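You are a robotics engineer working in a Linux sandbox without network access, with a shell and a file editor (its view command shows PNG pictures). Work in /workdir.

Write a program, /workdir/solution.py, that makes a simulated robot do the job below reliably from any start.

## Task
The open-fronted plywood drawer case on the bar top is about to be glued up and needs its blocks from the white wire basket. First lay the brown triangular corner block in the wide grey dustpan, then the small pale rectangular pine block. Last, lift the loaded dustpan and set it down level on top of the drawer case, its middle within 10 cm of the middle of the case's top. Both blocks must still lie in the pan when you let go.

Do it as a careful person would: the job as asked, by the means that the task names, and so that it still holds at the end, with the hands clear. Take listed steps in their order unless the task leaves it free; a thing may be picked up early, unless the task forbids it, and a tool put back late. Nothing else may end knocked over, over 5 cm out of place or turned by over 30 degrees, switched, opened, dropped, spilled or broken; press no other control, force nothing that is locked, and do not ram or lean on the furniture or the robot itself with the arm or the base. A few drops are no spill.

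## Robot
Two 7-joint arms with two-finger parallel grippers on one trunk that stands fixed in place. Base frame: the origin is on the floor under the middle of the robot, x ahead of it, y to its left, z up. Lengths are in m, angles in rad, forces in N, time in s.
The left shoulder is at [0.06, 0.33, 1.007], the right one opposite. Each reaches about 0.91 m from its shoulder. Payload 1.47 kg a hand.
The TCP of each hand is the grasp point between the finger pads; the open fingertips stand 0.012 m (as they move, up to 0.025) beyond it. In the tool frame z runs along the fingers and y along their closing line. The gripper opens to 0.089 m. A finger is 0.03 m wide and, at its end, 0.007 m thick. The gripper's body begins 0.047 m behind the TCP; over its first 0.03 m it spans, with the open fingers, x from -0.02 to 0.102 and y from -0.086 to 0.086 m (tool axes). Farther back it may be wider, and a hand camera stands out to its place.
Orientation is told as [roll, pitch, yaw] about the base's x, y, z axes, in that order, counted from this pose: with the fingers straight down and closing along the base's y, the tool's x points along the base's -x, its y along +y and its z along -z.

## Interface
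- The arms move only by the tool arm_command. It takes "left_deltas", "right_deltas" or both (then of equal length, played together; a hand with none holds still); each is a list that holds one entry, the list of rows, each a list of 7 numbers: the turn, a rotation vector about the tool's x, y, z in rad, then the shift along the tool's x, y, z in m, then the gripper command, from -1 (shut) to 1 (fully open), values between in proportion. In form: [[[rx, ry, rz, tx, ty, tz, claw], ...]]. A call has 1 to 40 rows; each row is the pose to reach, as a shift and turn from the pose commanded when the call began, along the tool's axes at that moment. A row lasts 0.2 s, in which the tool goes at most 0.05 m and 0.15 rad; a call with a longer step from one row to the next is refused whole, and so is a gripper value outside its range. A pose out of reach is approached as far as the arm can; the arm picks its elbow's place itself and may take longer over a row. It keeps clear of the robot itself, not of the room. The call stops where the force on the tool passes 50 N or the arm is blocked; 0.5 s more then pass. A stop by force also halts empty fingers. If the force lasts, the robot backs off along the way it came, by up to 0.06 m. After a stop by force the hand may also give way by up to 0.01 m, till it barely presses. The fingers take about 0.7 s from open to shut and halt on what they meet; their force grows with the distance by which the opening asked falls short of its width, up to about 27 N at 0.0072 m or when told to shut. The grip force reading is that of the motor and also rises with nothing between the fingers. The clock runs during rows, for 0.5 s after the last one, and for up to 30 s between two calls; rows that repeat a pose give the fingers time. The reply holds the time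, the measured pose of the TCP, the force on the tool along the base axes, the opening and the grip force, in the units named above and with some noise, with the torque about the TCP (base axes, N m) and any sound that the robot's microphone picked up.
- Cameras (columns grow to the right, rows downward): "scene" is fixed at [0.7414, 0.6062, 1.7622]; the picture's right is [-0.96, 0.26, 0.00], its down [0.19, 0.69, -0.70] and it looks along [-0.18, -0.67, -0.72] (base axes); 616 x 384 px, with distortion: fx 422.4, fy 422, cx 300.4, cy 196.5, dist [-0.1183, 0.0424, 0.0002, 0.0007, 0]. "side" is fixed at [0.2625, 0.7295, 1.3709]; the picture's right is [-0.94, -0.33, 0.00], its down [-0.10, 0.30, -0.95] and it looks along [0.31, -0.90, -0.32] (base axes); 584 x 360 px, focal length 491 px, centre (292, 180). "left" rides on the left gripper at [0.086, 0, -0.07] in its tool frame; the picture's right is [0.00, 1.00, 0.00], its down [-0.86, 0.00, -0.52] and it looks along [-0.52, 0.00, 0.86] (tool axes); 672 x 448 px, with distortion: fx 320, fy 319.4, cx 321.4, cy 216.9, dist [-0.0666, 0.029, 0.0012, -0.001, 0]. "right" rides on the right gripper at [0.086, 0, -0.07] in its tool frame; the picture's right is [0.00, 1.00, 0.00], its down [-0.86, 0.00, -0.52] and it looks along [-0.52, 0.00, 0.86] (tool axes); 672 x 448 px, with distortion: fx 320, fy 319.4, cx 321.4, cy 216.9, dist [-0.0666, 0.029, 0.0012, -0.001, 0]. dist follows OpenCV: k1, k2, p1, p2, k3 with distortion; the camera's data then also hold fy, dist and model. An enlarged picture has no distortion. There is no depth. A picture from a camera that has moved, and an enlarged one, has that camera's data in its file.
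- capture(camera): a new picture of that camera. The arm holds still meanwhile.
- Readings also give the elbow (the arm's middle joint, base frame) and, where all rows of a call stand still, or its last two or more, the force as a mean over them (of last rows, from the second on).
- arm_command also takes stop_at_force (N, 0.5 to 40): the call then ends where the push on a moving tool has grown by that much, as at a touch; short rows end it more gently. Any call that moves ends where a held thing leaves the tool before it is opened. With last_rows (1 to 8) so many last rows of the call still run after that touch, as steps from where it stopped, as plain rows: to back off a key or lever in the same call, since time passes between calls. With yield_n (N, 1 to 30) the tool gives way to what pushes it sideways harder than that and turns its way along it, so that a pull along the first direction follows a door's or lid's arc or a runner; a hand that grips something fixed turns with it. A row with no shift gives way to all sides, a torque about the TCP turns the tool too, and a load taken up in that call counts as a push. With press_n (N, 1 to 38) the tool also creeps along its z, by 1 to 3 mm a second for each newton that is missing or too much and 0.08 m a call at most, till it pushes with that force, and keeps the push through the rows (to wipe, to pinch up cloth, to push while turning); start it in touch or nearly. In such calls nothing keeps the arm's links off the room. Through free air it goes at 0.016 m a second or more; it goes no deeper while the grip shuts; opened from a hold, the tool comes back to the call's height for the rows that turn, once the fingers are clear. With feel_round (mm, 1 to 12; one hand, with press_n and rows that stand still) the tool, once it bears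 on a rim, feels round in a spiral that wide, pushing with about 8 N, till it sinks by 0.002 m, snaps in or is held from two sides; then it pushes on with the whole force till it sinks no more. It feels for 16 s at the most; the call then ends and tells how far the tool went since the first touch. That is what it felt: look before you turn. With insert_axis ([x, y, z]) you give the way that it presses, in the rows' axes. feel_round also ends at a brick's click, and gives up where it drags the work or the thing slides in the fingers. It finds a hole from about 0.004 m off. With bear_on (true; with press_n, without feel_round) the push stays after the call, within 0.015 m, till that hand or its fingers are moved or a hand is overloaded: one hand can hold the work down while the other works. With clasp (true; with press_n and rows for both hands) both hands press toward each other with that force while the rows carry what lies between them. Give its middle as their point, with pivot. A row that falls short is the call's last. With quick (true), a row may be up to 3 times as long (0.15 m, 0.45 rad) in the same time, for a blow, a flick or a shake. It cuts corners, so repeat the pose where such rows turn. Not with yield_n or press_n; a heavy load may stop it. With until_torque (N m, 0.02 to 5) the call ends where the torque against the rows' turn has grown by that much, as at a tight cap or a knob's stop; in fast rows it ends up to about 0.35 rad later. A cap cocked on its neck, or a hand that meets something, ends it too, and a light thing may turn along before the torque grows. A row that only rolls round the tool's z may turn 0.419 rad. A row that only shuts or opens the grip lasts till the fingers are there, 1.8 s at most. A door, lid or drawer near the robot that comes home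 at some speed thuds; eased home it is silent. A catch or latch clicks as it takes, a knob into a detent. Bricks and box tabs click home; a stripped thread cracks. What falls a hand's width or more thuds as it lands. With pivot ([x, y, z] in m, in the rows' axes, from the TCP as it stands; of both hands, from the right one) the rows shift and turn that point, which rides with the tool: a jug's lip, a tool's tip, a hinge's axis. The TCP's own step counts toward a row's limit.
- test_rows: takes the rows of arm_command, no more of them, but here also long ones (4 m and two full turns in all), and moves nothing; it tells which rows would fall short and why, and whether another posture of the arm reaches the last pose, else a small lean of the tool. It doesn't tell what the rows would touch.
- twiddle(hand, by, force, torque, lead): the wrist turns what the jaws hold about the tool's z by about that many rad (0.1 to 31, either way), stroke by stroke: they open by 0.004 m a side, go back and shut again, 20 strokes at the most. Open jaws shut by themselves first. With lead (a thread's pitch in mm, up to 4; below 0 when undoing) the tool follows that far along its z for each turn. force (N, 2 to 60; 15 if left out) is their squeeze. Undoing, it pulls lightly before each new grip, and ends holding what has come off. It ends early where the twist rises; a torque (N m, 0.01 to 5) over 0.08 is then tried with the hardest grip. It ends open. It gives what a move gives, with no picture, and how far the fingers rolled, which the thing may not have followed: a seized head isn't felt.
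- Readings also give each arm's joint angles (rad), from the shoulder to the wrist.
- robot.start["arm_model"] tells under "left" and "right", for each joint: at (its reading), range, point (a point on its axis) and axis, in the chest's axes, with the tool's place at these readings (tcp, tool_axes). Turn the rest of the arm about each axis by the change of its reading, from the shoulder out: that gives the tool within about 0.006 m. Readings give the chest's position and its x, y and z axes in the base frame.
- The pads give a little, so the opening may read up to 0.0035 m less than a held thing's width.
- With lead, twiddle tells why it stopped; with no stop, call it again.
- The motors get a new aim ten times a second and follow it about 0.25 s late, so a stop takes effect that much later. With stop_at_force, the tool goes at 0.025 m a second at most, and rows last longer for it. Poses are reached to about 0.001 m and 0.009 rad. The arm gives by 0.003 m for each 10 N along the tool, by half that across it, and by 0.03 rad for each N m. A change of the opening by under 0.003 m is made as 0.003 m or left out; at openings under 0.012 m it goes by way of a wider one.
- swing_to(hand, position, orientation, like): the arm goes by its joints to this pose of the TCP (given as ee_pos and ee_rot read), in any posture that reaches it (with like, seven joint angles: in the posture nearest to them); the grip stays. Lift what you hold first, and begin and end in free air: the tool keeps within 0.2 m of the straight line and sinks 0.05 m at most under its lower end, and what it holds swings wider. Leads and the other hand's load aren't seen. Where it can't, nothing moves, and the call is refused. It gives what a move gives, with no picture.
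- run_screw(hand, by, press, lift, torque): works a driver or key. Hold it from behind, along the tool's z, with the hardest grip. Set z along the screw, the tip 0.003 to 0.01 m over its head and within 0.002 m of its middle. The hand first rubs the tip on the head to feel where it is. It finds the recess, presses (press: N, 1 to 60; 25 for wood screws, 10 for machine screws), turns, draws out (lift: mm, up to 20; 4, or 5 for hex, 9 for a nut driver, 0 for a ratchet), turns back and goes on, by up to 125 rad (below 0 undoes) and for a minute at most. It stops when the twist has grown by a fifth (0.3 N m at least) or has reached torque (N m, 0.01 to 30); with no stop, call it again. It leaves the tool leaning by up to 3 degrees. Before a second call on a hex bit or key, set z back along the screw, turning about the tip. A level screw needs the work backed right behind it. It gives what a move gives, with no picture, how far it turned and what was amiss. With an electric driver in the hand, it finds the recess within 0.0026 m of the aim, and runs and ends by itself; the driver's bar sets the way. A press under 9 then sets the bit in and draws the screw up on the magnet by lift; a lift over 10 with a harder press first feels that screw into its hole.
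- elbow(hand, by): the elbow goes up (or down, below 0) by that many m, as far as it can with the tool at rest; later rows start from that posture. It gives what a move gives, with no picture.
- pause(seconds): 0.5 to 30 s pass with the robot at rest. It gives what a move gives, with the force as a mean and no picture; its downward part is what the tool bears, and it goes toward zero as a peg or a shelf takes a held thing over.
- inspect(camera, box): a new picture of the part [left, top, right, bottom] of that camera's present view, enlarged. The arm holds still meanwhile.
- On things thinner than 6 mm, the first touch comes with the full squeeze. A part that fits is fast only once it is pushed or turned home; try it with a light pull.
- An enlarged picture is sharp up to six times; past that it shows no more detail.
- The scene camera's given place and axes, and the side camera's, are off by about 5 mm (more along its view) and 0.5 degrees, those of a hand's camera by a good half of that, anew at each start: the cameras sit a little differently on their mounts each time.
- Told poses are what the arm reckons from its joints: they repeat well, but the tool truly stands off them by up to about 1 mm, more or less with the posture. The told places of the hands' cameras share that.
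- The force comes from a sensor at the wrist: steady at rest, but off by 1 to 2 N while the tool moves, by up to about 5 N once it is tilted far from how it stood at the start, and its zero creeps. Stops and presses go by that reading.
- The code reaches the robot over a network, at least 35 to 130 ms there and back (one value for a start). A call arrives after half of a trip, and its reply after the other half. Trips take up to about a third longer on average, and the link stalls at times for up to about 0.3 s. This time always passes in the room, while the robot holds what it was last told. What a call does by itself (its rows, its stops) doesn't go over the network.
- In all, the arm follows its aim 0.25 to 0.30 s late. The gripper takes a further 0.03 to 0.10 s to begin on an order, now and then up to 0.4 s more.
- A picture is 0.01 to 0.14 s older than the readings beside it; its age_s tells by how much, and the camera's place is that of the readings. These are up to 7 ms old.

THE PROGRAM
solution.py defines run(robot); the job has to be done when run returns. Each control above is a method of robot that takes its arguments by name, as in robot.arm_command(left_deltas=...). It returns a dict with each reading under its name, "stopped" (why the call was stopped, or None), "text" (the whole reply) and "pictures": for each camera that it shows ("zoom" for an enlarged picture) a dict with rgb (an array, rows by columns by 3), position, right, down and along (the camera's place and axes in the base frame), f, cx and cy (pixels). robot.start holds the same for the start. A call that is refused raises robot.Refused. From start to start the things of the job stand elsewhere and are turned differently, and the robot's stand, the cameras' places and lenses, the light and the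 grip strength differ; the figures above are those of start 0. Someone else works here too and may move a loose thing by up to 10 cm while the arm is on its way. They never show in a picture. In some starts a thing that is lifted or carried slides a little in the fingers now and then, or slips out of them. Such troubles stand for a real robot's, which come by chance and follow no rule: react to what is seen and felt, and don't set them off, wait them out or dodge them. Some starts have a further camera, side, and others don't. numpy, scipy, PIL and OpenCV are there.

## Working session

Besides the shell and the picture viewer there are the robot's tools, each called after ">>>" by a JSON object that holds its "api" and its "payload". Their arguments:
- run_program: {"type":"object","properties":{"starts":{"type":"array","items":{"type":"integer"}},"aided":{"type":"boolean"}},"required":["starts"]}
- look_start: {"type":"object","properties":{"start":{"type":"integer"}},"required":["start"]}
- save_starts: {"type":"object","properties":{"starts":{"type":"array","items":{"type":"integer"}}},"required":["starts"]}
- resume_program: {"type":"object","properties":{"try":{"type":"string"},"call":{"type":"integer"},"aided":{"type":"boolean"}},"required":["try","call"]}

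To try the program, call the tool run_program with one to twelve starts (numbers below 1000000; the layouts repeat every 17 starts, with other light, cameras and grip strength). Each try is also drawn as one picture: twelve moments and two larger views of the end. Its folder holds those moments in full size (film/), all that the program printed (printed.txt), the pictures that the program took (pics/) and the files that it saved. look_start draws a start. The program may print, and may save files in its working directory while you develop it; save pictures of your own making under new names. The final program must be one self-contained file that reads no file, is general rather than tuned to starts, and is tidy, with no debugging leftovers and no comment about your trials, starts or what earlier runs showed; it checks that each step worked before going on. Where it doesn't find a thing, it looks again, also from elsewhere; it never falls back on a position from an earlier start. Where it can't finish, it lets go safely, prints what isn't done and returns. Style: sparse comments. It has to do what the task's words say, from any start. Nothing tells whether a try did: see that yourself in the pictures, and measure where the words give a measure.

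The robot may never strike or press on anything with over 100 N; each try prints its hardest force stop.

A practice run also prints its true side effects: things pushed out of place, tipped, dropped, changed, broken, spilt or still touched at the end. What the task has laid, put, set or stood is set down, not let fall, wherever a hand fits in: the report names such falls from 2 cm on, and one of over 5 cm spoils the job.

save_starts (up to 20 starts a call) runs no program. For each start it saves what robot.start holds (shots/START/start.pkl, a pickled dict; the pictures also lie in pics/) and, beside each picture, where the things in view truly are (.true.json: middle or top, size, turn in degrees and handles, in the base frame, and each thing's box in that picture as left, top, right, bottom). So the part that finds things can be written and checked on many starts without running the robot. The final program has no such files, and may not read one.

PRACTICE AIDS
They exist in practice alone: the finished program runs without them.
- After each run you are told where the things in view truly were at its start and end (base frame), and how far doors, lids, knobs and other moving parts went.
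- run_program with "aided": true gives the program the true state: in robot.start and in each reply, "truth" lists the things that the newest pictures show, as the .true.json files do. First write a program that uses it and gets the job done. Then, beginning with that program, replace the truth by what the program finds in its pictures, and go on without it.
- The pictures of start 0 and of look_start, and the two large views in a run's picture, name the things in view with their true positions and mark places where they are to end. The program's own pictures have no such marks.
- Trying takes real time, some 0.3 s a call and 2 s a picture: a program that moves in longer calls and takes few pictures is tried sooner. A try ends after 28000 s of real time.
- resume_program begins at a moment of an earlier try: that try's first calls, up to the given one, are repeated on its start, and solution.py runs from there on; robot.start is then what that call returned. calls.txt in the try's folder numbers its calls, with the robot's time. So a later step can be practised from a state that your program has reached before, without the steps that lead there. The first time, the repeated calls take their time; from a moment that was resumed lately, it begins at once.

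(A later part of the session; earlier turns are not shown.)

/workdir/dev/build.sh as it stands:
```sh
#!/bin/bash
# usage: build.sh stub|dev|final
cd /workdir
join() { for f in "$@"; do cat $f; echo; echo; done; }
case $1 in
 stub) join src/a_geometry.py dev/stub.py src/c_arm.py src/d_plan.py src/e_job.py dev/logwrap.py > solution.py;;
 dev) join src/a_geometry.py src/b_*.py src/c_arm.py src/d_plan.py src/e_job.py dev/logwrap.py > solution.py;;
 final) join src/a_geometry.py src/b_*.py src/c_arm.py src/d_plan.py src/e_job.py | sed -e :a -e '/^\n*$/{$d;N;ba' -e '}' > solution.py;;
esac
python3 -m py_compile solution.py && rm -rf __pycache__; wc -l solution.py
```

```bash
cd /workdir && cat src/e_job.py; cat dev/logwrap.py; cat dev/q.sh dev/lg.sh
```

```text
# ---------------------------------------------------------------- the job

def require(plan, complaint):
    if plan is None:
        raise Setback(complaint)
    return plan


class Job:
    def __init__(self, robot):
        readings = dict(robot.start)
        self.arms = [Arm(robot, name, readings) for name in ("left", "right")]
        self.eyes = Eyes(robot, self.arms)
        self.poses = {}
        self.origin = None      # where the held thing was picked up

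    def confirm(self, arm, name, tolerance=0.012):
        before, now = self.poses[name], self.eyes.track(arm, name, self.poses)
        self.poses = with_moved(self.poses, name, now)
        if displacement(name, before, now) > tolerance:
            raise Displaced(f"the {name} has moved")

    def close_in(self, arm, name, tool, height):
        """Come down from a height to the lead-in of a tool pose, watching the thing; returns the corrected pose."""
        for other in self.arms:
            if other is not arm:
                other.park()
        kind = arm.holding.name if arm.holding else name
        tool = np.linalg.inv(self.poses[name]) @ tool
        arm.travel(arm.eased(at_height(lead_in(kind, self.poses[name] @ tool), height)))
        self.confirm(arm, name)
        arm.creep(lead_in(kind, self.poses[name] @ tool))
        self.confirm(arm, name)
        arm.move(lead_in(kind, self.poses[name] @ tool))
        return self.poses[name] @ tool

    def take(self, arm, grip, height):
        arm.opening = grip.opening
        tool = self.close_in(arm, grip.name, self.poses[grip.name] @ grip.pose, height)
        try:
            arm.creep(tool)
            arm.grasp(grip)
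        except Setback:
            arm.move(lead_in(grip.name, arm.pose), step=0.01)
            raise
        self.origin = arm.load_pose

    def let_go(self, arm):
        name = arm.holding.name
        self.poses = with_moved(self.poses, name, arm.load_pose)
        arm.release()
        arm.move(lead_in(name, arm.pose), step=0.01)

    def put_down(self, arm, goal):
        """Lower what is held until the surface bears it, which is early if it has slid down in the fingers."""
        name, tool = arm.holding.name, goal @ arm.holding.pose
        force, slide = (6, 0.055) if name == PAN else (3, 0.035)
        arm.feel(raised(tool, -0.015), force)
        if not -0.013 < arm.pose[2, 3] - tool[2, 3] < slide:
            raise arm.mishap(tool, f"the {name} did not come to rest where it should")
        arm.holding = replace(arm.holding, pose=np.linalg.inv(goal) @ arm.pose)
        self.let_go(arm)

    def load(self, plan, side):
        arm, grip, name = plan.arm, plan.grip, plan.grip.name
        height = hover_height(self.poses, name)
        self.take(arm, grip, height)
        tool = arm.pose
        if within(self.poses, name, BASKET):
            # Draw away from the wires, which would catch the block.
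            corners = corners_in(self.poses, name, BASKET)[:, :2]
            excess = corners - np.clip(corners, (-0.089, -0.169), (0.089, 0.169))
            tool[:2, 3] -= self.poses[BASKET][:2, :2] @ (excess.min(0) + excess.max(0))
        arm.move(raised(tool, 0.02), step=0.01)
        arm.move(at_height(tool, height), step=0.025)
        for _ in range(3):
            with suppress(Displaced):
                tool = plan.goal @ grip.pose
                tool = self.close_in(arm, PAN, tool, tool[2, 3] + 0.16)
                return self.put_down(arm, tool @ np.linalg.inv(grip.pose))
            plan = require(plan_lay(arm, self.poses, grip, spots_in_pan(self.poses, name, side)), "the pan is out of reach")
        raise Setback("the pan does not stay in place")

    def drag(self, plan):
        arm, name = plan.arm, plan.grip.name
        shift = (plan.goal - self.poses[name])[:3, 3]
        arm.opening = 0.0
        tool = self.close_in(arm, name, self.poses[name] @ plan.grip.pose, hover_height(self.poses, name))
        if not 0.002 < arm.feel(raised(tool, -0.01), 3) < 0.022:
            raise arm.mishap(tool, f"the top of the {name} was not felt where it should be")
        arm.wipe(shift)
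        arm.move(lead_in(name, arm.pose), step=0.01)

    def allow_for_slide(self, arm):
        arm.holding = replace(arm.holding, pose=np.linalg.inv(self.eyes.held_pan(arm)) @ arm.pose)

    def carry(self, plan, onto_case):
        arm, goal = plan.arm, plan.goal
        height = carry_height(self.poses, goal)
        self.take(arm, plan.grip, self.poses[PAN][2, 3] + 0.2)
        arm.move(raised(arm.pose, 0.025), step=0.005)
        arm.move(at_height(self.origin, height) @ arm.holding.pose)
        self.allow_for_slide(arm)
        arm.move(*(at_height(pan, height) @ arm.holding.pose for pan in (self.origin, goal)))
        if onto_case:
            spot = np.linalg.inv(self.poses[CASE]) @ goal
            try:
                self.confirm(arm, CASE, 0.025)
            except Displaced:
                goal = self.poses[CASE] @ spot
                arm.move(at_height(goal, height) @ arm.holding.pose)
        self.put_down(arm, goal)

    def recover(self):
        """Put what is held back where it came from, or failing that straight down."""
        for arm in self.arms:
            with suppress(Setback):
                if arm.holding:
                    arm.travel(arm.eased(at_height(self.origin @ arm.holding.pose, CRUISE + 0.001)))
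                    self.put_down(arm, self.origin)
            with suppress(Setback):
                if arm.holding:
                    arm.feel(at_height(arm.pose, BAR), 5)
                    self.let_go(arm)

    def is_laid(self, name):
        """Whether a block is in the pan; one that lies out by the lip is laid anew if it can be gripped."""
        if not within(self.poses, name, PAN):
            return False
        return corners_in(self.poses, name, PAN)[:, 0].max() < 0.15 or np.isinf(grip_cost(self.arms, self.poses, name))

    def is_delivered(self):
        pan = np.linalg.inv(self.poses[CASE]) @ self.poses[PAN]
        middles = moved(pan, np.array([(0, 0), OUTLINE[PAN].mean(0)]))
        return pan[2, 3] > CASE_HEIGHT / 2 and np.linalg.norm(middles, axis=1).max() < 0.085

    def left_to_do(self):
        if not self.poses:
            return ["nothing has been moved"]
        return ([f"the {name} is not in the pan" for name in BLOCKS if not within(self.poses, name, PAN)]
                + ["the pan is not on the middle of the case"] * (not self.is_delivered()))

    def advance(self):
        """Do what comes next, as things stand."""
        arms, poses = self.arms, self.poses
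        blocks = [name for name in BLOCKS if not self.is_laid(name)]
        if blocks and np.isinf(grip_cost(arms, poses, blocks[0])):
            return self.drag(require(plan_drag(arms, poses, blocks[0]), f"the {blocks[0]} cannot be gripped"))
        # The corner block is laid anew if the pan cannot be carried with it on that side.
        for todo in (blocks, [name for name in BLOCKS if name == CORNER or name in blocks]):
            side = plan_rest(arms, poses, todo)
            if side is not None and todo:
                return self.load(require(plan_load(arms, poses, todo[0], side), f"the {todo[0]} cannot be laid"), side)
            if side is not None:
                return self.carry(plan_carry(arms, poses, *spots_on_case(poses[CASE])), onto_case=True)
        plan = require(plan_shift(arms, poses, blocks, *self.eyes.clutter(poses)), "the pan is out of reach")
        return self.carry(plan, onto_case=False)


def run(robot):
    job = Job(robot)
    for _ in range(24):
        try:
            job.poses = job.eyes.survey(job.poses)
            if not job.left_to_do():
                print("Done: both blocks lie in the pan, which stands on the middle of the case.")
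                return
            job.advance()
        except Setback as setback:
            print(f"Setback: {setback}.")
            job.recover()
    for arm in job.arms:
        with suppress(Setback):
            arm.park()
    print("Not done:", "; ".join(job.left_to_do() or ["the result could not be checked"]) + ".")
import pickle, time as _time, builtins
_run=run
_NAMES={'corner block':CORNER,'pine block':PINE,'dustpan':PAN,'freezer basket':BASKET,'plywood drawer case':CASE}
class _Log:
    def __init__(s,robot):
        s._r=robot; s.start=robot.start; s.Refused=robot.Refused; s.n=0; s.last={t['name']:t for t in robot.start.get('truth',[])}; s.now=dict(s.last); s.f=open('log.txt','w'); s.pic=None; s.k=0
    def say(s,line): s.f.write(line+'\n'); s.f.flush()
    def __getattr__(s,name):
        fn=getattr(s._r,name)
        def call(**k):
            try: r=fn(**k)
            except s.Refused as e: s.say(f'REFUSED {name} {e}'); raise
            s.n+=1
            h='left' if 'left_deltas' in k else 'right' if 'right_deltas' in k else k.get('hand')
            line=f'{s.n} {name} {k.get("camera","")}'
            if name=='capture': s.pic=r['pictures'][k['camera']]
            if h:
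                line+=f"{h} n{len(k.get(h+'_deltas',[[]])[0])} sf{k.get('stop_at_force')} t{r['t']} p{r[h+'_ee_pos']} r{np.round(np.degrees(r[h+'_ee_rot']))} q{np.round(r[h+'_joint angles'],1).tolist()} e{r[h+'_elbow'][2]:.2f} gap{r[h+'_finger_gap']} F{r[h+'_contact_force']} T{r[h+'_wrist_torque']} {(r['stopped'] or '')[:90]} {r.get('sound','')}"
                extra=[l for l in r['text'].split('\n') if not l.startswith(('t:','left_','right_','chest','truth','left joints','right joints','stopped in'))]
                if extra: line+=' |'+' '.join(extra)[:200]
            for t in r.get('truth',[]):
                o=s.last.get(t['name']); s.now[t['name']]=t
                if o and 'yaw' in t and (np.linalg.norm(np.subtract(o['centre'],t['centre']))>0.0015 or abs(o['yaw']-t['yaw'])>1 or abs(o.get('tilt',0)-t.get('tilt',0))>1):
                    line+=f"\n      ~ {t['name']} {t['centre']} yaw {t['yaw']} tilt {t.get('tilt')} z {t['foot_top_z']}"
                    s.last[t['name']]=t
                if not o: s.last[t['name']]=t
            s.say(line)
            return r
        return call
def run(robot):
    L=_Log(robot); pr=builtins.print; G=globals()
    def p(*a,**k):
        pr(f'[{L.n}]',*a,**k); L.say('### '+' '.join(map(str,a)))
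    G['print']=p
    view0=Eyes.view
    def view(self,camera,*a,**k):
        v=view0(self,camera,*a,**k); v.file=f'w{L.n:03d}_{camera}.pkl'; v.camera=camera
        pickle.dump(dict(picture=L.pic,hidden=np.packbits(v.hidden),position=v.position,colour=self.bar_colours[camera],mounts=dict(self.mounts)),open(v.file,'wb')); return v
    Eyes.view=view; depth=[0]
    def describe(name,pose):
        c=moved(pose,CORNERS[name].mean(0)[None])[0]; s=f'at {np.round(c,3).tolist()} yaw{np.degrees(yaw_of(pose)):.0f} st{stance_of(name,pose)} lean{np.degrees(lean(name,pose)):.0f}'
        t={_NAMES.get(k):v for k,v in L.now.items()}.get(name)
        if t and 'yaw' in t:
            if t.get('tilt',0)>3: return s+f" TRUE {t['centre']} tilt {t['tilt']}",None
            T=frame(*t['centre'][:2],t['foot_top_z'][0],np.radians(t['yaw'])); dy=np.degrees(wrap(yaw_of(pose)-yaw_of(T)))
            if LOOKS[name][0].period<4: dy=(dy+90)%180-90
            e=(c-moved(T,CORNERS[name].mean(0)[None])[0])*1000
            return s+f' err {e[0]:+.0f},{e[1]:+.0f},{e[2]:+.0f} {dy:+.1f}deg',T
        return s,None
    def wrap_find(fname):
        f0=G[fname]
        def f(name,views,poses):
            depth[0]+=1; t=_time.process_time(); m=f0(name,views,poses); depth[0]-=1
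            if not depth[0]:
                s,T=describe(name,m.pose); L.k+=1
                L.say(f"  ? {L.k} {fname} {name} v{len(views)} q{m.quality:.2f} s{m.seen:.2f} {s} {_time.process_time()-t:.1f}s")
                pickle.dump(dict(fn=fname,name=name,views=[v.file for v in views],poses=dict(poses),pose=m.pose,quality=m.quality,true=T),open(f'f{L.k:03d}.pkl','wb'))
            return m
        G[fname]=f
    wrap_find('find'); wrap_find('find_near')
    held0=Eyes.held_pan
    def held(self,arm):
        r=held0(self,arm); L.say(f'  ? held sag {arm.load_pose[2,3]-r[2,3]:.3f} '+describe(PAN,r)[0]); return r
    Eyes.held_pan=held
    for m in ('load','drag','carry'):
        def mk(m,f0):
            def f(self,plan,*a,**k):
                L.say(f"### {m} {plan.grip.name} {plan.arm.name} cost {plan.cost:.2f} grip {np.round(plan.grip.pose[:3,3],3)} {np.round(np.degrees(tool_angles(plan.grip.pose)))} open {plan.grip.opening:.3f} goal {np.round(plan.goal[:3,3],3)} {np.degrees(yaw_of(plan.goal)):.0f} {a} {k}")
                if m=='drag' or k.get('onto_case') is False: pr(f'[{L.n}]',m,plan.grip.name)
                return f0(self,plan,*a,**k)
            return f
        setattr(Job,m,mk(m,getattr(Job,m)))
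    _run(L)
#!/bin/bash
# q.sh run [all] : events, and matches that are weak or off
for r in /workdir/runs/$1; do echo "== $(basename $r)"
python3 - $r/log.txt ${2:-few} <<'P'
import sys,re
S={'drawer case':.25,'basket':.45,'dustpan':.3,'corner block':.35,'pine block':.28}; n=0
for l in open(sys.argv[1]):
    l=l.rstrip()
    if l[:1].isdigit(): n=l.split()[0]
    m=re.match(r'  \? \d+ (\w+) (.*) v(\d) q(\S+) s(\S+)',l)
    if m:
        e=re.search(r'err (\S+),(\S+),(\S+) (\S+)deg',l); q=float(m[4]); sure=S[m[2]]
        off=e and (max(abs(float(e[i])) for i in (1,2,3))>6 or abs(float(e[4]))>3)
        odd='TRUE' in l or 'st0 lean0' not in l
        weak=q<sure*1.15 and (m[1]=='find' or m[3]!='1' or 'block' in m[2])
        if sys.argv[2]=='all' or (off and q>sure) or odd or weak: print(n,l[:150].replace(' st0 lean0',''))
    elif l.startswith('###') or 'REFUSED' in l: print(n,re.sub(r' +',' ',l)[:150])
    elif l.startswith('  ? held') and 'sag 0.000' not in l: print(n,l[:150])
    elif 'thud' in l: print(n,'THUD')
P
done
#!/bin/bash
# lg.sh run from to : compact log
awk -v a=$2 -v b=$3 '/^[0-9]+ /{n=$1} n>=a&&n<=b' /workdir/runs/$1/log.txt | sed -e 's/arm_command //; s/sfNone //; s/ q\[[^]]*\]//; s/  */ /g; s/, /,/g' | grep -v '^[0-9]* capture [a-z]*$' | cut -c1-${4:-170}
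```

```bash
cd /workdir && time python3 dev/offplan.py 2>&1 | tail -30; dev/build.sh dev
```

```text
== 9 1 0.65
   corn left c3.20 grip [-0.025 -0.025  0.026] [-45.  25.  -0.] goal [ 0.49  -0.251  0.898] 6
   pine left c1.77 grip [0.   0.   0.03] [ 0. 15.  0.] goal [ 0.516 -0.174  0.898] -69
   deli right c3.21 grip [-0.041  0.038  0.035] [-90.  40.   0.] goal [ 0.876 -0.22   1.035] 92
== 10 None 0.18
  shift [ 0.57  -0.378] 90 right c0.65 grip [-0.068  0.     0.04 ] [ 0. 45.  0.] goal [ 0.54  -0.258  0.895] 90 1.04
   corn left c3.07 grip [-0.025 -0.025  0.026] [-45.  25.  -0.] goal [ 0.582 -0.188  0.898] 15
   pine left c2.55 grip [0.   0.   0.03] [ 0. 15.  0.] goal [ 0.48  -0.208  0.898] -60
   deli right c0.81 grip [-0.068  0.     0.04 ] [ 0. 45.  0.] goal [ 0.864 -0.245  1.035] -12
== 12 -1 0.91
   corn left c1.20 grip [-0.025 -0.025  0.024] [135. -10.   0.] goal [ 0.493 -0.066  0.898] -98
   pine left c1.94 grip [-0.01  0.    0.03] [ 0. 10.  0.] goal [0.478 0.044 0.898] -38
   deli left c0.17 grip [-0.068  0.     0.04 ] [ 0. 45.  0.] goal [0.795 0.24  1.035] 4
== 13 -1 0.5
   corn left c3.14 grip [-0.025 -0.025  0.026] [-45.  25.  -0.] goal [ 0.545 -0.25   0.898] -11
   pine left c2.79 grip [0.01  0.    0.031] [ 0. 20.  0.] goal [ 0.435 -0.259  0.898] -71
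   deli right c1.30 grip [-0.068  0.     0.04 ] [ 0. 45.  0.] goal [ 0.856 -0.211  1.035] -8
== 14 None 0.18
  shift [ 0.533 -0.248] -65 right c0.57 grip [-0.068  0.     0.04 ] [ 0. 45.  0.] goal [ 0.48  -0.108  0.895] -5 1.41
   corn left c2.22 grip [-0.025 -0.025  0.024] [135. -10.   0.] goal [ 0.513 -0.069  0.898] 100
   pine left c3.11 grip [0.01  0.    0.031] [ 0. 20.  0.] goal [ 0.525 -0.172  0.898] -5
   deli right c0.15 grip [-0.068  0.     0.04 ] [ 0. 45.  0.] goal [ 0.848 -0.226  1.035] 5
== 15 -1 0.81
   corn right c1.14 grip [-0.025 -0.025  0.024] [135. -10.   0.] goal [ 0.471 -0.524  0.898] -98
   pine right c2.01 grip [-0.01  0.    0.03] [ 0. 10.  0.] goal [ 0.456 -0.414  0.898] -38
   deli right c2.41 grip [-0.041 -0.038  0.035] [90. 40. -0.] goal [ 0.804 -0.3    1.035] -98
== 16 1 0.57
   corn left c2.65 grip [-0.025 -0.025  0.025] [-45.  20.   0.] goal [ 0.482 -0.248  0.898] -10
   pine left c3.71 grip [-0.01  0.    0.03] [ 0. 10.  0.] goal [ 0.385 -0.238  0.898] -85
   deli right c5.14 grip [-0.041  0.034  0.035] [-90.  25.   0.] goal [ 0.793 -0.205  1.035] 93
1318 solution.py
real	0m25.470s
user	0m25.153s
sys	0m0.291s
```

>>> {"api": "run_program", "payload": {"starts": [26,37,38,39,40,41], "aided": true}}

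```text
start 26: the program ran to its end; ended at 197 s after 105 calls; force stops 0; side effects: none; picture: runs/020_start26/film.png
truly, at the start (base frame, m): corner block middle [0.55, 0.14, 0.92], turned -90.0 degrees; dustpan middle [0.55, -0.211, 0.927], turned -174.0 degrees; pine block middle [0.55, 0.28, 0.91], turned 0.0 degrees; plywood drawer case middle [0.885, -0.18, 0.965], turned -88.0 degrees; dishwasher start button middle [0.4, -0.27, 0.819], slid to -0.0 (shut 0.0, open 0.002); rinse program button middle [0.4, -0.126, 0.815], slid to -0.0 (shut 0.0, open 0.002); freezer basket middle [0.55, 0.21, 0.98], turned 0.0 degrees
truly, at the end (base frame, m): corner block middle [0.833, -0.157, 1.059], turned -88.0 degrees; dustpan middle [0.868, -0.217, 1.068], turned 92.0 degrees; pine block middle [0.905, -0.186, 1.049], turned -162.0 degrees; plywood drawer case middle [0.885, -0.18, 0.965], turned -88.0 degrees; freezer basket middle [0.55, 0.21, 0.98], turned 0.0 degrees
truly, parts that move: dishwasher start button slides from 0 (shut) to 2 (open) mm: -0 at the start, -0 to -0 on the way, -0 at the end; rinse program button slides from 0 (shut) to 2 (open) mm: -0 at the start, -0 to -0 on the way, -0 at the end; tape hook slides from 0 (shut) to 600 (open) mm: -0 at the start, -0 to -0 on the way, -0 at the end; tape measure lock slides from 0 (shut) to 13 (open) mm: 0 at the start, 0 to 0 on the way, 0 at the end; started screw slides from 0 (shut) to 16 (open) mm: 0.1 at the start, 0.1 to 0.1 on the way, 0.1 at the end; dishwasher door turns from 0 (shut) to 88 (open) degrees: 0 at the start, 0 to 0 on the way, 0 at the end; short bar clamp trigger turns from 0 (shut) to 24 (open) degrees: -0 at the start, -0 to -0 on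 the way, -0 at the end; short bar clamp release button slides from 0 (shut) to 3 (open) mm: -0 at the start, -0 to -0 on the way, -0 at the end
[105] Done: both blocks lie in the pan, which stands on the middle of the case.

start 37: the program ran to its end; ended at 603 s after 331 calls; force stops 0; side effects: none; picture: runs/020_start37/film.png
truly, at the start (base frame, m): corner block middle [0.45, 0.49, 0.92], turned -90.0 degrees; dustpan middle [0.453, 0.087, 0.927], turned -70.0 degrees; pine block middle [0.45, 0.63, 0.91], turned 0.0 degrees; plywood drawer case middle [0.828, 0.095, 0.965], turned 92.0 degrees; glass program button middle [0.3, 0.272, 0.815], slid to -0.0 (shut 0.0, open 0.002); rapid program button middle [0.3, 0.248, 0.815], slid to -0.0 (shut 0.0, open 0.002); eco program button middle [0.3, 0.295, 0.815], slid to -0.0 (shut 0.0, open 0.002); dishwasher start button middle [0.3, 0.08, 0.819], slid to -0.0 (shut 0.0, open 0.002); rinse program button middle [0.3, 0.225, 0.815], slid to -0.0 (shut 0.0, open 0.002); normal program button middle [0.3, 0.319, 0.815], slid to -0.0 (shut 0.0, open 0.002); heavy program button middle [0.3, 0.342, 0.815], slid to -0.0 (shut 0.0, open 0.002); cancel button middle [0.3, 0.175, 0.815], slid to -0.0 (shut 0.0, open 0.002); freezer basket middle [0.45, 0.56, 0.98], turned 0.0 degrees
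truly, at the end (base frame, m): corner block middle [0.46, 0.441, 0.92], turned -91.0 degrees; dustpan middle [0.453, 0.087, 0.927], turned -70.0 degrees; pine block middle [0.45, 0.63, 0.91], turned 0.0 degrees; plywood drawer case middle [0.828, 0.095, 0.965], turned 92.0 degrees; freezer basket middle [0.45, 0.56, 0.98], turned 0.0 degrees
truly, parts that move: glass program button slides from 0 (shut) to 2 (open) mm: -0 at the start, -0 to -0 on the way, -0 at the end; rapid program button slides from 0 (shut) to 2 (open) mm: -0 at the start, -0 to -0 on the way, -0 at the end; eco program button slides from 0 (shut) to 2 (open) mm: -0 at the start, -0 to -0 on the way, -0 at the end; dishwasher start button slides from 0 (shut) to 2 (open) mm: -0 at the start, -0 to -0 on the way, -0 at the end; rinse program button slides from 0 (shut) to 2 (open) mm: -0 at the start, -0 to -0 on the way, -0 at the end; normal program button slides from 0 (shut) to 2 (open) mm: -0 at the start, -0 to -0 on the way, -0 at the end; heavy program button slides from 0 (shut) to 2 (open) mm: -0 at the start, -0 to -0 on the way, -0 at the end; cancel button slides from 0 (shut) to 2 (open) mm: -0 at the start, -0 to -0 on the way, -0 at the end
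[22] Setback: the corner block has moved.
[31] drag corner block
[55] Setback: the corner block has moved.
[68] Setback: the corner block has moved.
[81] Setback: the corner block has moved.
[94] Setback: the corner block has moved.
[107] Setback: the corner block has moved.
[120] Setback: the corner block has moved.
[133] Setback: the corner block has moved.
[146] Setback: the corner block has moved.
[159] Setback: the corner block has moved.
[172] Setback: the corner block has moved.
[185] Setback: the corner block has moved.
[198] Setback: the corner block has moved.
[211] Setback: the corner block has moved.
[224] Setback: the corner block has moved.
[237] Setback: the corner block has moved.
[250] Setback: the corner block has moved.
[263] Setback: the corner block has moved.
[276] Setback: the corner block has moved.
[289] Setback: the corner block has moved.
[302] Setback: the corner block has moved.
[315] Setback: the corner block has moved.
[328] Setback: the corner block has moved.
[331] Not done: the corner block is not in the pan; the pine block is not in the pan; the pan is not on the middle of the case.

start 38: the program ran to its end; ended at 217 s after 120 calls; force stops 0; side effects: none; picture: runs/020_start38/film.png
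truly, at the start (base frame, m): corner block middle [0.45, 0.49, 0.92], turned -90.0 degrees; dustpan middle [0.426, 0.069, 0.927], turned -2.0 degrees; pine block middle [0.45, 0.63, 0.91], turned 0.0 degrees; plywood drawer case middle [0.825, 0.171, 0.965], turned 94.0 degrees; dishwasher start button middle [0.3, 0.08, 0.819], slid to -0.0 (shut 0.0, open 0.002); cancel button middle [0.3, 0.175, 0.815], slid to -0.0 (shut 0.0, open 0.002); rinse program button middle [0.3, 0.224, 0.815], slid to -0.0 (shut 0.0, open 0.002); rapid program button middle [0.3, 0.248, 0.815], slid to -0.0 (shut 0.0, open 0.002); eco program button middle [0.3, 0.295, 0.815], slid to -0.0 (shut 0.0, open 0.002); normal program button middle [0.3, 0.318, 0.815], slid to -0.0 (shut 0.0, open 0.002); glass program button middle [0.3, 0.271, 0.815], slid to -0.0 (shut 0.0, open 0.002); heavy program button middle [0.3, 0.342, 0.815], slid to -0.0 (shut 0.0, open 0.002)
truly, at the end (base frame, m): corner block middle [0.852, 0.115, 1.058], turned -100.0 degrees; dustpan middle [0.794, 0.169, 1.068], turned 4.0 degrees; pine block middle [0.842, 0.227, 1.049], turned -25.0 degrees; plywood drawer case middle [0.825, 0.171, 0.965], turned 94.0 degrees
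truly, parts that move: dishwasher start button slides from 0 (shut) to 2 (open) mm: -0 at the start, -0 to -0 on the way, -0 at the end; cancel button slides from 0 (shut) to 2 (open) mm: -0 at the start, -0 to -0 on the way, -0 at the end; rinse program button slides from 0 (shut) to 2 (open) mm: -0 at the start, -0 to -0 on the way, -0 at the end; rapid program button slides from 0 (shut) to 2 (open) mm: -0 at the start, -0 to -0 on the way, -0 at the end; eco program button slides from 0 (shut) to 2 (open) mm: -0 at the start, -0 to -0 on the way, -0 at the end; normal program button slides from 0 (shut) to 2 (open) mm: -0 at the start, -0 to -0 on the way, -0 at the end; glass program button slides from 0 (shut) to 2 (open) mm: -0 at the start, -0 to -0 on the way, -0 at the end; heavy program button slides from 0 (shut) to 2 (open) mm: -0 at the start, -0 to -0 on the way, -0 at the end
[14] Setback: the corner block has moved.
[120] Done: both blocks lie in the pan, which stands on the middle of the case.

start 39: the program ran to its end; ended at 350 s after 182 calls; force stops 0; side effects: none; picture: runs/020_start39/film.png
truly, at the start (base frame, m): corner block middle [0.488, 0.235, 0.92], turned -93.0 degrees; dustpan middle [0.507, -0.092, 0.927], turned -83.0 degrees; pine block middle [0.494, 0.374, 0.91], turned -4.0 degrees; plywood drawer case middle [0.861, -0.077, 0.965], turned -92.0 degrees; freezer basket middle [0.488, 0.304, 0.98], turned -4.0 degrees; heavy program button middle [0.35, 0.092, 0.815], slid to -0.0 (shut 0.0, open 0.002); normal program button middle [0.35, 0.069, 0.815], slid to -0.0 (shut 0.0, open 0.002); eco program button middle [0.35, 0.045, 0.815], slid to -0.0 (shut 0.0, open 0.002); glass program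 button middle [0.35, 0.022, 0.815], slid to -0.0 (shut 0.0, open 0.002); rapid program button middle [0.35, -0.002, 0.815], slid to -0.0 (shut 0.0, open 0.002); rinse program button middle [0.35, -0.025, 0.815], slid to -0.0 (shut 0.0, open 0.002); dishwasher start button middle [0.35, -0.17, 0.819], slid to -0.0 (shut 0.0, open 0.002)
truly, at the end (base frame, m): corner block middle [0.882, -0.019, 1.059], turned 13.0 degrees; dustpan middle [0.827, -0.078, 1.068], turned -2.0 degrees; pine block middle [0.874, -0.139, 1.05], turned -32.0 degrees; plywood drawer case middle [0.861, -0.077, 0.965], turned -92.0 degrees; freezer basket middle [0.488, 0.304, 0.98], turned -4.0 degrees
truly, parts that move: heavy program button slides from 0 (shut) to 2 (open) mm: -0 at the start, -0 to -0 on the way, -0 at the end; normal program button slides from 0 (shut) to 2 (open) mm: -0 at the start, -0 to -0 on the way, -0 at the end; eco program button slides from 0 (shut) to 2 (open) mm: -0 at the start, -0 to -0 on the way, -0 at the end; glass program button slides from 0 (shut) to 2 (open) mm: -0 at the start, -0 to -0 on the way, -0 at the end; rapid program button slides from 0 (shut) to 2 (open) mm: -0 at the start, -0 to -0 on the way, -0 at the end; rinse program button slides from 0 (shut) to 2 (open) mm: -0 at the start, -0 to -0 on the way, -0 at the end; dishwasher start button slides from 0 (shut) to 2 (open) mm: -0 at the start, -0 to -0 on the way, -0 at the end; started screw slides from 0 (shut) to 16 (open) mm: 0.1 at the start, 0.1 to 0.1 on the way, 0.1 at the end
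[8] Setback: the pan is out of reach.
[16] Setback: the pan is out of reach.
[24] Setback: the pan is out of reach.
[32] Setback: the pan is out of reach.
[40] carry dustpan
[79] Setback: the corner block slipped out of the fingers.
[182] Done: both blocks lie in the pan, which stands on the middle of the case.

start 40: the program ran to its end; ended at 191 s after 103 calls; force stops 0; side effects: none; picture: runs/020_start40/film.png
truly, at the start (base frame, m): corner block middle [0.494, 0.144, 0.92], turned -89.0 degrees; dustpan middle [0.48, -0.192, 0.927], turned 100.0 degrees; pine block middle [0.49, 0.284, 0.91], turned 1.0 degrees; plywood drawer case middle [0.875, -0.197, 0.965], turned -96.0 degrees; freezer basket middle [0.491, 0.214, 0.98], turned 1.0 degrees; half driven screw middle [0.774, -0.378, 1.041], slid to 0.0097 (shut 0.0, open 0.016); dishwasher start button middle [0.35, -0.27, 0.819], slid to -0.0 (shut 0.0, open 0.002); heavy program button middle [0.35, -0.008, 0.815], slid to -0.0 (shut 0.0, open 0.002)
truly, at the end (base frame, m): corner block middle [0.892, -0.231, 1.059], turned 160.0 degrees; dustpan middle [0.844, -0.19, 1.068], turned -6.0 degrees; pine block middle [0.901, -0.133, 1.049], turned 176.0 degrees; plywood drawer case middle [0.875, -0.197, 0.965], turned -96.0 degrees; freezer basket middle [0.491, 0.214, 0.98], turned 1.0 degrees
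truly, parts that move: half driven screw slides from 0 (shut) to 16 (open) mm: 9.7 at the start, 9.7 to 9.7 on the way, 9.7 at the end; dishwasher start button slides from 0 (shut) to 2 (open) mm: -0 at the start, -0 to -0 on the way, -0 at the end; heavy program button slides from 0 (shut) to 2 (open) mm: -0 at the start, -0 to -0 on the way, -0 at the end; tape hook slides from 0 (shut) to 600 (open) mm: -0 at the start, -0 to -0 on the way, -0 at the end; tape measure lock slides from 0 (shut) to 13 (open) mm: 0 at the start, 0 to 0 on the way, 0 at the end; short bar clamp trigger turns from 0 (shut) to 24 (open) degrees: -0 at the start, -0 to -0 on the way, -0 at the end; dishwasher door turns from 0 (shut) to 88 (open) degrees: 0 at the start, 0 to 0 on the way, 0 at the end; short bar clamp release button slides from 0 (shut) to 3 (open) mm: -0 at the start, -0 to -0 on the way, -0 at the end
[103] Done: both blocks lie in the pan, which stands on the middle of the case.

start 41: the program ran to its end; ended at 185 s after 103 calls; force stops 0; side effects: none; picture: runs/020_start41/film.png
truly, at the start (base frame, m): corner block middle [0.496, 0.187, 0.92], turned -90.0 degrees; dustpan middle [0.473, -0.267, 0.927], turned 77.0 degrees; pine block middle [0.489, 0.327, 0.91], turned 1.0 degrees; plywood drawer case middle [0.841, -0.181, 0.965], turned 69.0 degrees; freezer basket middle [0.491, 0.257, 0.98], turned 1.0 degrees; dishwasher start button middle [0.35, -0.22, 0.819], slid to -0.0 (shut 0.0, open 0.002)
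truly, at the end (base frame, m): corner block middle [0.857, -0.22, 1.058], turned -109.0 degrees; dustpan middle [0.81, -0.169, 1.068], turned -21.0 degrees; pine block middle [0.885, -0.117, 1.05], turned 146.0 degrees; plywood drawer case middle [0.841, -0.181, 0.965], turned 69.0 degrees; freezer basket middle [0.491, 0.257, 0.98], turned 1.0 degrees; started nail middle [0.706, -0.193, 1.035], slid to 0.02 (shut 0.0, open 0.02)
truly, parts that move: dishwasher start button slides from 0 (shut) to 2 (open) mm: -0 at the start, -0 to -0 on the way, -0 at the end; started nail slides from 0 (shut) to 20 (open) mm: 20 at the start, 20 to 20 on the way, 20 at the end; tape hook slides from 0 (shut) to 600 (open) mm: -0 at the start, -0 to -0 on the way, -0 at the end; tape measure lock slides from 0 (shut) to 13 (open) mm: 0 at the start, 0 to 0 on the way, 0 at the end; dishwasher door turns from 0 (shut) to 88 (open) degrees: 0 at the start, 0 to 0 on the way, 0 at the end; short bar clamp trigger turns from 0 (shut) to 24 (open) degrees: -0 at the start, -0 to -0 on the way, -0 at the end; short bar clamp release button slides from 0 (shut) to 3 (open) mm: -0 at the start, -0 to -0 on the way, -0 at the end; short bar clamp jaw slides from 0 (shut) to 167 (open) mm: 15 at the start, 15 to 15 on the way, 15 at the end
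[103] Done: both blocks lie in the pan, which stands on the middle of the case.
```

```bash
cd /workdir && dev/q.sh '020_start37' all | head -60; dev/q.sh 020_start39 all | head -70
```

```text
== 020_start37
8   ? 1 find drawer case v4 q0.47 s3.58 at [0.829, 0.094, 0.965] yaw92 err +1,-1,-0 +0.3deg 1.3s
8   ? 2 find basket v4 q0.78 s1.29 at [0.453, 0.562, 0.972] yaw0 err +3,+2,+0 +0.0deg 2.3s
8   ? 3 find dustpan v4 q0.59 s2.91 at [0.476, 0.029, 0.918] yaw-70 err +2,+1,+0 +0.3deg 2.8s
8   ? 4 find corner block v4 q0.62 s1.37 at [0.437, 0.508, 0.92] yaw-90 err +4,+1,+0 +0.3deg 4.0s
8   ? 5 find pine block v4 q0.35 s3.32 at [0.615, 0.055, 0.912] yaw-85 st1 lean0 err +165,-575,+2 -84.6deg 4.3s
16   ? 6 find pine block v4 q0.65 s2.07 at [0.45, 0.631, 0.91] yaw-0 err -0,+1,+0 -0.0deg 4.2s
16 ### load corner block left cost 1.07 grip [-0.025 -0.025 0.024] [135. -10. 0.] open 0.089 goal [0.416 0.018 0.898] -175 (-1,) {}
20   ? 7 find_near corner block v1 q0.68 s0.98 at [0.433, 0.507, 0.92] yaw-91 err -0,+0,+0 -0.6deg 0.1s
22   ? 8 find_near corner block v1 q0.66 s0.85 at [0.39, 0.461, 0.92] yaw-91 err +1,+2,+0 +0.2deg 0.1s
22 ### Setback: the corner block has moved.
31   ? 9 find drawer case v4 q0.45 s3.58 at [0.829, 0.094, 0.965] yaw92 err +1,-1,-0 +0.4deg 0.4s
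31   ? 10 find basket v4 q0.72 s1.31 at [0.452, 0.562, 0.972] yaw-0 err +2,+2,+0 -0.2deg 0.5s
31   ? 11 find dustpan v4 q0.59 s2.91 at [0.476, 0.03, 0.918] yaw-70 err +2,+2,+0 +0.3deg 0.7s
31   ? 12 find corner block v4 q0.45 s1.53 at [0.394, 0.46, 0.92] yaw-91 err +4,+1,+0 +0.1deg 4.2s
31   ? 13 find pine block v4 q0.62 s1.04 at [0.452, 0.63, 0.91] yaw-0 err +2,+0,+0 -0.3deg 0.4s
31 ### drag corner block left cost 4.04 grip [-0.016 -0.016 0.063] [166. -0. 18.] open 0.000 goal [0.47 0.443 0.901] -91 () {}
35   ? 14 find_near corner block v1 q0.68 s0.99 at [0.39, 0.459, 0.92] yaw-91 err +0,+0,+0 +0.1deg 0.1s
37   ? 15 find_near corner block v1 q0.69 s0.80 at [0.39, 0.459, 0.92] yaw-90 err -0,-0,+0 +1.0deg 0.1s
51   ? 16 find drawer case v4 q0.45 s3.58 at [0.829, 0.094, 0.965] yaw92 err +1,-1,-0 +0.3deg 0.4s
51   ? 17 find basket v4 q0.77 s1.30 at [0.452, 0.562, 0.972] yaw-0 err +2,+2,+0 -0.1deg 0.4s
51   ? 18 find dustpan v4 q0.58 s2.92 at [0.476, 0.029, 0.918] yaw-70 err +2,+1,+0 +0.3deg 0.7s
51   ? 19 find corner block v4 q0.46 s1.51 at [0.446, 0.47, 0.901] yaw-87 st0 lean28 err +2,+12,-19 +4.2deg 4.3s
51   ? 20 find pine block v4 q0.63 s1.04 at [0.451, 0.63, 0.91] yaw-0 err +1,-0,+0 -0.2deg 0.4s
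51 ### load corner block left cost 1.05 grip [-0.025 -0.025 0.021] [135. -0. 0.] open 0.089 goal [0.416 0.019 0.898] -175 (-1,) {}
55   ? 21 find_near corner block v1 q0.49 s0.77 at [0.443, 0.46, 0.913] yaw-86 st0 lean18 err -1,+2,-7 +4.7deg 0.0s
55 ### Setback: the corner block has moved.
64   ? 22 find drawer case v4 q0.45 s3.57 at [0.829, 0.094, 0.965] yaw92 err +1,-1,-0 +0.4deg 0.4s
64   ? 23 find basket v4 q0.77 s1.31 at [0.453, 0.562, 0.972] yaw-0 err +3,+2,+0 -0.0deg 0.4s
64   ? 24 find dustpan v4 q0.58 s2.92 at [0.476, 0.029, 0.918] yaw-70 err +2,+1,+0 +0.3deg 0.6s
64   ? 25 find corner block v4 q0.44 s1.56 at [0.446, 0.467, 0.907] yaw-87 st0 lean23 err +3,+9,-13 +3.9deg 3.9s
64   ? 26 find pine block v4 q0.64 s1.04 at [0.452, 0.63, 0.91] yaw0 err +2,-0,+0 +0.2deg 0.4s
64 ### load corner block left cost 0.66 grip [-0.025 -0.025 0.021] [135. -0. 0.] open 0.089 goal [0.416 0.019 0.898] -175 (-1,) {}
68   ? 27 find_near corner block v1 q0.49 s0.77 at [0.448, 0.46, 0.918] yaw-93 st0 lean22 err +5,+2,-2 -2.5deg 0.0s
68 ### Setback: the corner block has moved.
77   ? 28 find drawer case v4 q0.45 s3.58 at [0.829, 0.094, 0.965] yaw92 err +1,-1,-0 +0.4deg 0.4s
77   ? 29 find basket v4 q0.78 s1.32 at [0.453, 0.562, 0.972] yaw-0 err +3,+2,+0 -0.0deg 0.4s
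77   ? 30 find dustpan v4 q0.58 s2.94 at [0.476, 0.03, 0.918] yaw-70 err +2,+1,+0 +0.3deg 0.7s
77   ? 31 find corner block v4 q0.44 s1.49 at [0.447, 0.466, 0.913] yaw-85 st0 lean31 err +3,+9,-7 +6.4deg 4.1s
77   ? 32 find pine block v4 q0.62 s1.04 at [0.451, 0.63, 0.91] yaw-0 err +1,+0,+0 -0.1deg 0.4s
77 ### load corner block left cost 0.75 grip [-0.025 -0.025 0.021] [135. -0. 0.] open 0.089 goal [0.416 0.019 0.898] -175 (-1,) {}
81   ? 33 find_near corner block v1 q0.46 s0.64 at [0.444, 0.459, 0.914] yaw-85 st0 lean20 err -0,+1,-6 +6.1deg 0.0s
81 ### Setback: the corner block has moved.
90   ? 34 find drawer case v4 q0.45 s3.58 at [0.829, 0.094, 0.965] yaw92 err +1,-1,-0 +0.4deg 0.4s
90   ? 35 find basket v4 q0.78 s1.30 at [0.453, 0.561, 0.972] yaw-0 err +3,+1,+0 -0.2deg 0.4s
90   ? 36 find dustpan v4 q0.58 s2.94 at [0.476, 0.029, 0.918] yaw-70 err +2,+1,+0 +0.4deg 0.7s
90   ? 37 find corner block v4 q0.45 s1.52 at [0.447, 0.466, 0.912] yaw-85 st0 lean28 err +3,+8,-8 +5.6deg 4.0s
90   ? 38 find pine block v4 q0.63 s1.04 at [0.451, 0.63, 0.91] yaw0 err +1,+0,+0 +0.0deg 0.4s
90 ### load corner block left cost 0.66 grip [-0.025 -0.025 0.021] [135. -0. 0.] open 0.089 goal [0.416 0.019 0.898] -175 (-1,) {}
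94   ? 39 find_near corner block v1 q0.52 s0.72 at [0.442, 0.46, 0.909] yaw-85 st0 lean22 err -2,+2,-11 +6.1deg 0.0s
94 ### Setback: the corner block has moved.
103   ? 40 find drawer case v4 q0.45 s3.57 at [0.829, 0.094, 0.965] yaw92 err +1,-1,-0 +0.3deg 0.4s
103   ? 41 find basket v4 q0.78 s1.31 at [0.452, 0.562, 0.972] yaw-0 err +2,+2,+0 -0.1deg 0.4s
103   ? 42 find dustpan v4 q0.58 s2.92 at [0.476, 0.029, 0.918] yaw-70 err +2,+1,+0 +0.3deg 0.6s
103   ? 43 find corner block v4 q0.44 s1.53 at [0.447, 0.466, 0.91] yaw-85 st0 lean27 err +3,+8,-10 +5.6deg 4.0s
103   ? 44 find pine block v4 q0.63 s1.04 at [0.451, 0.63, 0.91] yaw0 err +1,+0,+0 +0.2deg 0.4s
103 ### load corner block left cost 0.66 grip [-0.025 -0.025 0.021] [135. -0. 0.] open 0.089 goal [0.416 0.019 0.898] -175 (-1,) {}
107   ? 45 find_near corner block v1 q0.54 s0.71 at [0.442, 0.46, 0.911] yaw-86 st0 lean21 err -1,+2,-9 +5.0deg 0.0s
107 ### Setback: the corner block has moved.
116   ? 46 find drawer case v4 q0.45 s3.58 at [0.829, 0.094, 0.965] yaw92 err +1,-1,-0 +0.3deg 0.4s
== 020_start39
8   ? 1 find drawer case v4 q0.54 s3.63 at [0.861, -0.079, 0.965] yaw88 err +0,-2,-0 -0.5deg 1.2s
8   ? 2 find basket v4 q0.91 s2.52 at [0.49, 0.303, 0.972] yaw-4 err +2,-1,+0 +0.2deg 2.3s
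8   ? 3 find dustpan v4 q0.59 s3.33 at [0.516, -0.154, 0.918] yaw-83 err +1,+0,+0 -0.1deg 3.0s
8   ? 4 find corner block v4 q0.59 s3.61 at [0.475, 0.251, 0.92] yaw-93 err +2,-2,+0 -0.5deg 4.1s
8   ? 5 find pine block v4 q0.63 s2.08 at [0.494, 0.372, 0.91] yaw-4 err -0,-2,+0 -0.0deg 4.1s
8 ### Setback: the pan is out of reach.
16   ? 6 find drawer case v4 q0.54 s3.62 at [0.861, -0.08, 0.965] yaw88 err +0,-3,-0 -0.5deg 0.4s
16   ? 7 find basket v4 q0.90 s2.51 at [0.49, 0.304, 0.972] yaw-4 err +2,-0,+0 +0.1deg 0.4s
16   ? 8 find dustpan v4 q0.59 s3.37 at [0.516, -0.155, 0.918] yaw-83 err +1,-0,+0 -0.1deg 0.6s
16   ? 9 find corner block v4 q0.59 s3.58 at [0.475, 0.251, 0.92] yaw-94 err +2,-2,+0 -0.7deg 0.3s
16   ? 10 find pine block v4 q0.62 s2.08 at [0.494, 0.372, 0.91] yaw-4 err -0,-2,+0 -0.3deg 0.4s
16 ### Setback: the pan is out of reach.
24   ? 11 find drawer case v4 q0.54 s3.62 at [0.861, -0.08, 0.965] yaw88 err +0,-3,-0 -0.5deg 0.4s
24   ? 12 find basket v4 q0.89 s2.50 at [0.49, 0.304, 0.972] yaw-4 err +2,-0,+0 +0.2deg 0.4s
24   ? 13 find dustpan v4 q0.59 s3.35 at [0.515, -0.155, 0.918] yaw-83 err +1,-0,+0 -0.1deg 0.6s
24   ? 14 find corner block v4 q0.59 s3.62 at [0.475, 0.251, 0.92] yaw-93 err +3,-2,+0 -0.4deg 0.4s
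24   ? 15 find pine block v4 q0.61 s2.11 at [0.494, 0.372, 0.91] yaw-4 err -0,-2,+0 -0.2deg 0.4s
24 ### Setback: the pan is out of reach.
32   ? 16 find drawer case v4 q0.54 s3.62 at [0.861, -0.08, 0.965] yaw88 err -0,-3,-0 -0.5deg 0.4s
32   ? 17 find basket v4 q0.90 s2.56 at [0.49, 0.303, 0.972] yaw-4 err +2,-1,+0 +0.1deg 0.4s
32   ? 18 find dustpan v4 q0.59 s3.32 at [0.515, -0.154, 0.918] yaw-83 err +1,+0,+0 -0.0deg 0.6s
32   ? 19 find corner block v4 q0.59 s3.57 at [0.474, 0.251, 0.92] yaw-94 err +2,-2,+0 -0.5deg 0.3s
32   ? 20 find pine block v4 q0.62 s2.08 at [0.494, 0.372, 0.91] yaw-5 err -0,-2,+0 -0.6deg 0.5s
32 ### Setback: the pan is out of reach.
40   ? 21 find drawer case v4 q0.54 s3.63 at [0.861, -0.08, 0.965] yaw87 err +0,-3,-0 -0.5deg 0.4s
40   ? 22 find basket v4 q0.89 s2.51 at [0.49, 0.304, 0.972] yaw-4 err +2,-0,-0 +0.2deg 0.4s
40   ? 23 find dustpan v4 q0.58 s3.32 at [0.515, -0.155, 0.918] yaw-83 err +1,-0,+0 -0.1deg 0.6s
40   ? 24 find corner block v4 q0.59 s3.60 at [0.474, 0.25, 0.92] yaw-94 err +2,-2,+0 -0.7deg 0.3s
40   ? 25 find pine block v4 q0.63 s2.08 at [0.494, 0.372, 0.91] yaw-4 err -0,-2,+0 +0.0deg 0.4s
40 ### carry dustpan right cost 1.33 grip [-0.041 -0.032 0.033] [90. 10. 0.] open 0.028 goal [ 0.48 -0.132 0.895] -38 () {'onto_case': False}
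44   ? 26 find_near dustpan v1 q0.66 s0.77 at [0.515, -0.153, 0.918] yaw-83 err +0,+1,+0 +0.2deg 0.2s
46   ? 27 find_near dustpan v1 q0.55 s0.53 at [0.515, -0.153, 0.918] yaw-83 err +0,+1,+0 +0.3deg 0.2s
68   ? 28 find drawer case v4 q0.54 s3.62 at [0.861, -0.08, 0.965] yaw87 err +0,-3,-0 -0.5deg 0.4s
68   ? 29 find basket v4 q0.91 s2.52 at [0.49, 0.304, 0.972] yaw-4 err +2,-0,-0 +0.1deg 0.4s
68   ? 30 find dustpan v4 q0.63 s3.21 at [0.532, -0.172, 0.918] yaw-38 err +1,-0,-0 +0.1deg 0.6s
68   ? 31 find corner block v4 q0.59 s3.61 at [0.475, 0.251, 0.92] yaw-94 err +2,-2,+0 -0.7deg 0.3s
68   ? 32 find pine block v4 q0.62 s2.08 at [0.494, 0.372, 0.91] yaw-4 err -0,-2,+0 -0.1deg 0.4s
68 ### load corner block left cost 2.41 grip [-0.025 -0.025 0.025] [-45. 20. 0.] open 0.089 goal [ 0.561 -0.118 0.898] -23 (1,) {}
72   ? 33 find_near corner block v1 q0.68 s0.98 at [0.473, 0.252, 0.92] yaw-93 err +1,-1,+0 -0.4deg 0.1s
74   ? 34 find_near corner block v1 q0.69 s0.99 at [0.474, 0.253, 0.92] yaw-94 err +1,+0,+0 -0.6deg 0.1s
79 THUD
79 ### Setback: the corner block slipped out of the fingers.
89   ? 35 find drawer case v4 q0.54 s3.62 at [0.861, -0.079, 0.965] yaw87 err +0,-2,-0 -0.5deg 0.4s
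89   ? 36 find basket v4 q0.90 s2.53 at [0.49, 0.304, 0.972] yaw-4 err +2,-0,-0 +0.1deg 0.4s
89   ? 37 find dustpan v4 q0.63 s3.40 at [0.532, -0.172, 0.918] yaw-38 err +1,-1,-0 +0.1deg 0.6s
89   ? 38 find corner block v4 q0.59 s3.61 at [0.475, 0.252, 0.92] yaw-94 err +3,-1,+0 +0.2deg 0.4s
89   ? 39 find pine block v4 q0.62 s2.08 at [0.494, 0.372, 0.91] yaw-4 err -0,-2,+0 -0.1deg 0.4s
89 ### load corner block left cost 2.42 grip [-0.025 -0.025 0.025] [-45. 20. 0.] open 0.089 goal [ 0.561 -0.118 0.898] -23 (1,) {}
93   ? 40 find_near corner block v1 q0.68 s0.98 at [0.474, 0.253, 0.92] yaw-94 err +2,-0,+0 +0.2deg 0.1s
95   ? 41 find_near corner block v1 q0.69 s0.99 at [0.474, 0.253, 0.92] yaw-94 err +1,+0,+0 +0.2deg 0.1s
105   ? 42 find_near dustpan v1 q0.44 s0.38 at [0.532, -0.172, 0.918] yaw-38 err +1,-1,-0 -0.3deg 0.2s
107   ? 43 find_near dustpan v1 q0.36 s0.32 at [0.533, -0.171, 0.918] yaw-38 err +1,+0,-0 -0.1deg 0.3s
120   ? 44 find drawer case v4 q0.54 s3.62 at [0.861, -0.08, 0.965] yaw87 err +0,-3,-0 -0.5deg 0.4s
120   ? 45 find basket v4 q0.91 s2.52 at [0.49, 0.303, 0.972] yaw-4 err +2,-1,-0 +0.2deg 0.4s
120   ? 46 find dustpan v4 q0.63 s3.39 at [0.532, -0.172, 0.918] yaw-38 err +1,-0,-0 +0.2deg 0.6s
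120   ? 47 find corner block v4 q0.66 s3.69 at [0.541, -0.127, 0.917] yaw-22 err +2,-1,-0 +0.8deg 0.3s
120   ? 48 find pine block v4 q0.63 s2.08 at [0.494, 0.372, 0.91] yaw-4 err -0,-2,+0 -0.4deg 0.4s
120 ### load pine block left cost 2.06 grip [0. 0. 0.03] [ 0. 15. 0.] open 0.057 goal [ 0.486 -0.212 0.898] -68 (0,) {}
124   ? 49 find_near pine block v1 q0.66 s0.99 at [0.495, 0.373, 0.91] yaw-4 err +1,-1,+0 -0.2deg 0.2s
126   ? 50 find_near pine block v1 q0.65 s0.96 at [0.495, 0.374, 0.91] yaw-3 err +1,-0,+0 +0.5deg 0.1s
136   ? 51 find_near dustpan v1 q0.69 s0.60 at [0.533, -0.172, 0.918] yaw-38 err +2,-1,-0 -0.0deg 0.2s
138   ? 52 find_near dustpan v1 q0.49 s0.44 at [0.533, -0.172, 0.918] yaw-38 err +1,-0,-0 +0.0deg 0.2s
152   ? 53 find drawer case v4 q0.54 s3.62 at [0.861, -0.08, 0.965] yaw88 err +0,-3,-0 -0.5deg 0.4s
152   ? 54 find basket v4 q0.90 s2.54 at [0.49, 0.303, 0.972] yaw-4 err +2,-1,-0 +0.1deg 0.4s
152   ? 55 find dustpan v4 q0.63 s3.40 at [0.532, -0.172, 0.918] yaw-38 err +1,-0,-0 +0.1deg 0.7s
152   ? 56 find corner block v4 q0.66 s3.64 at [0.54, -0.127, 0.917] yaw-22 err +1,-1,-0 +0.7deg 0.3s
152   ? 57 find pine block v4 q0.67 s3.92 at [0.486, -0.212, 0.907] yaw-68 err +1,-2,-0 +0.1deg 0.4s
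152 ### carry dustpan right cost 0.38 grip [-0.068 0. 0.04 ] [ 0. 45. 0.] open 0.040 goal [ 0.821 -0.078 1.035] -2 () {'onto_case': True}
156   ? 58 find_near dustpan v1 q0.61 s0.93 at [0.531, -0.172, 0.918] yaw-38 err -1,+0,-0 +0.3deg 0.2s
```

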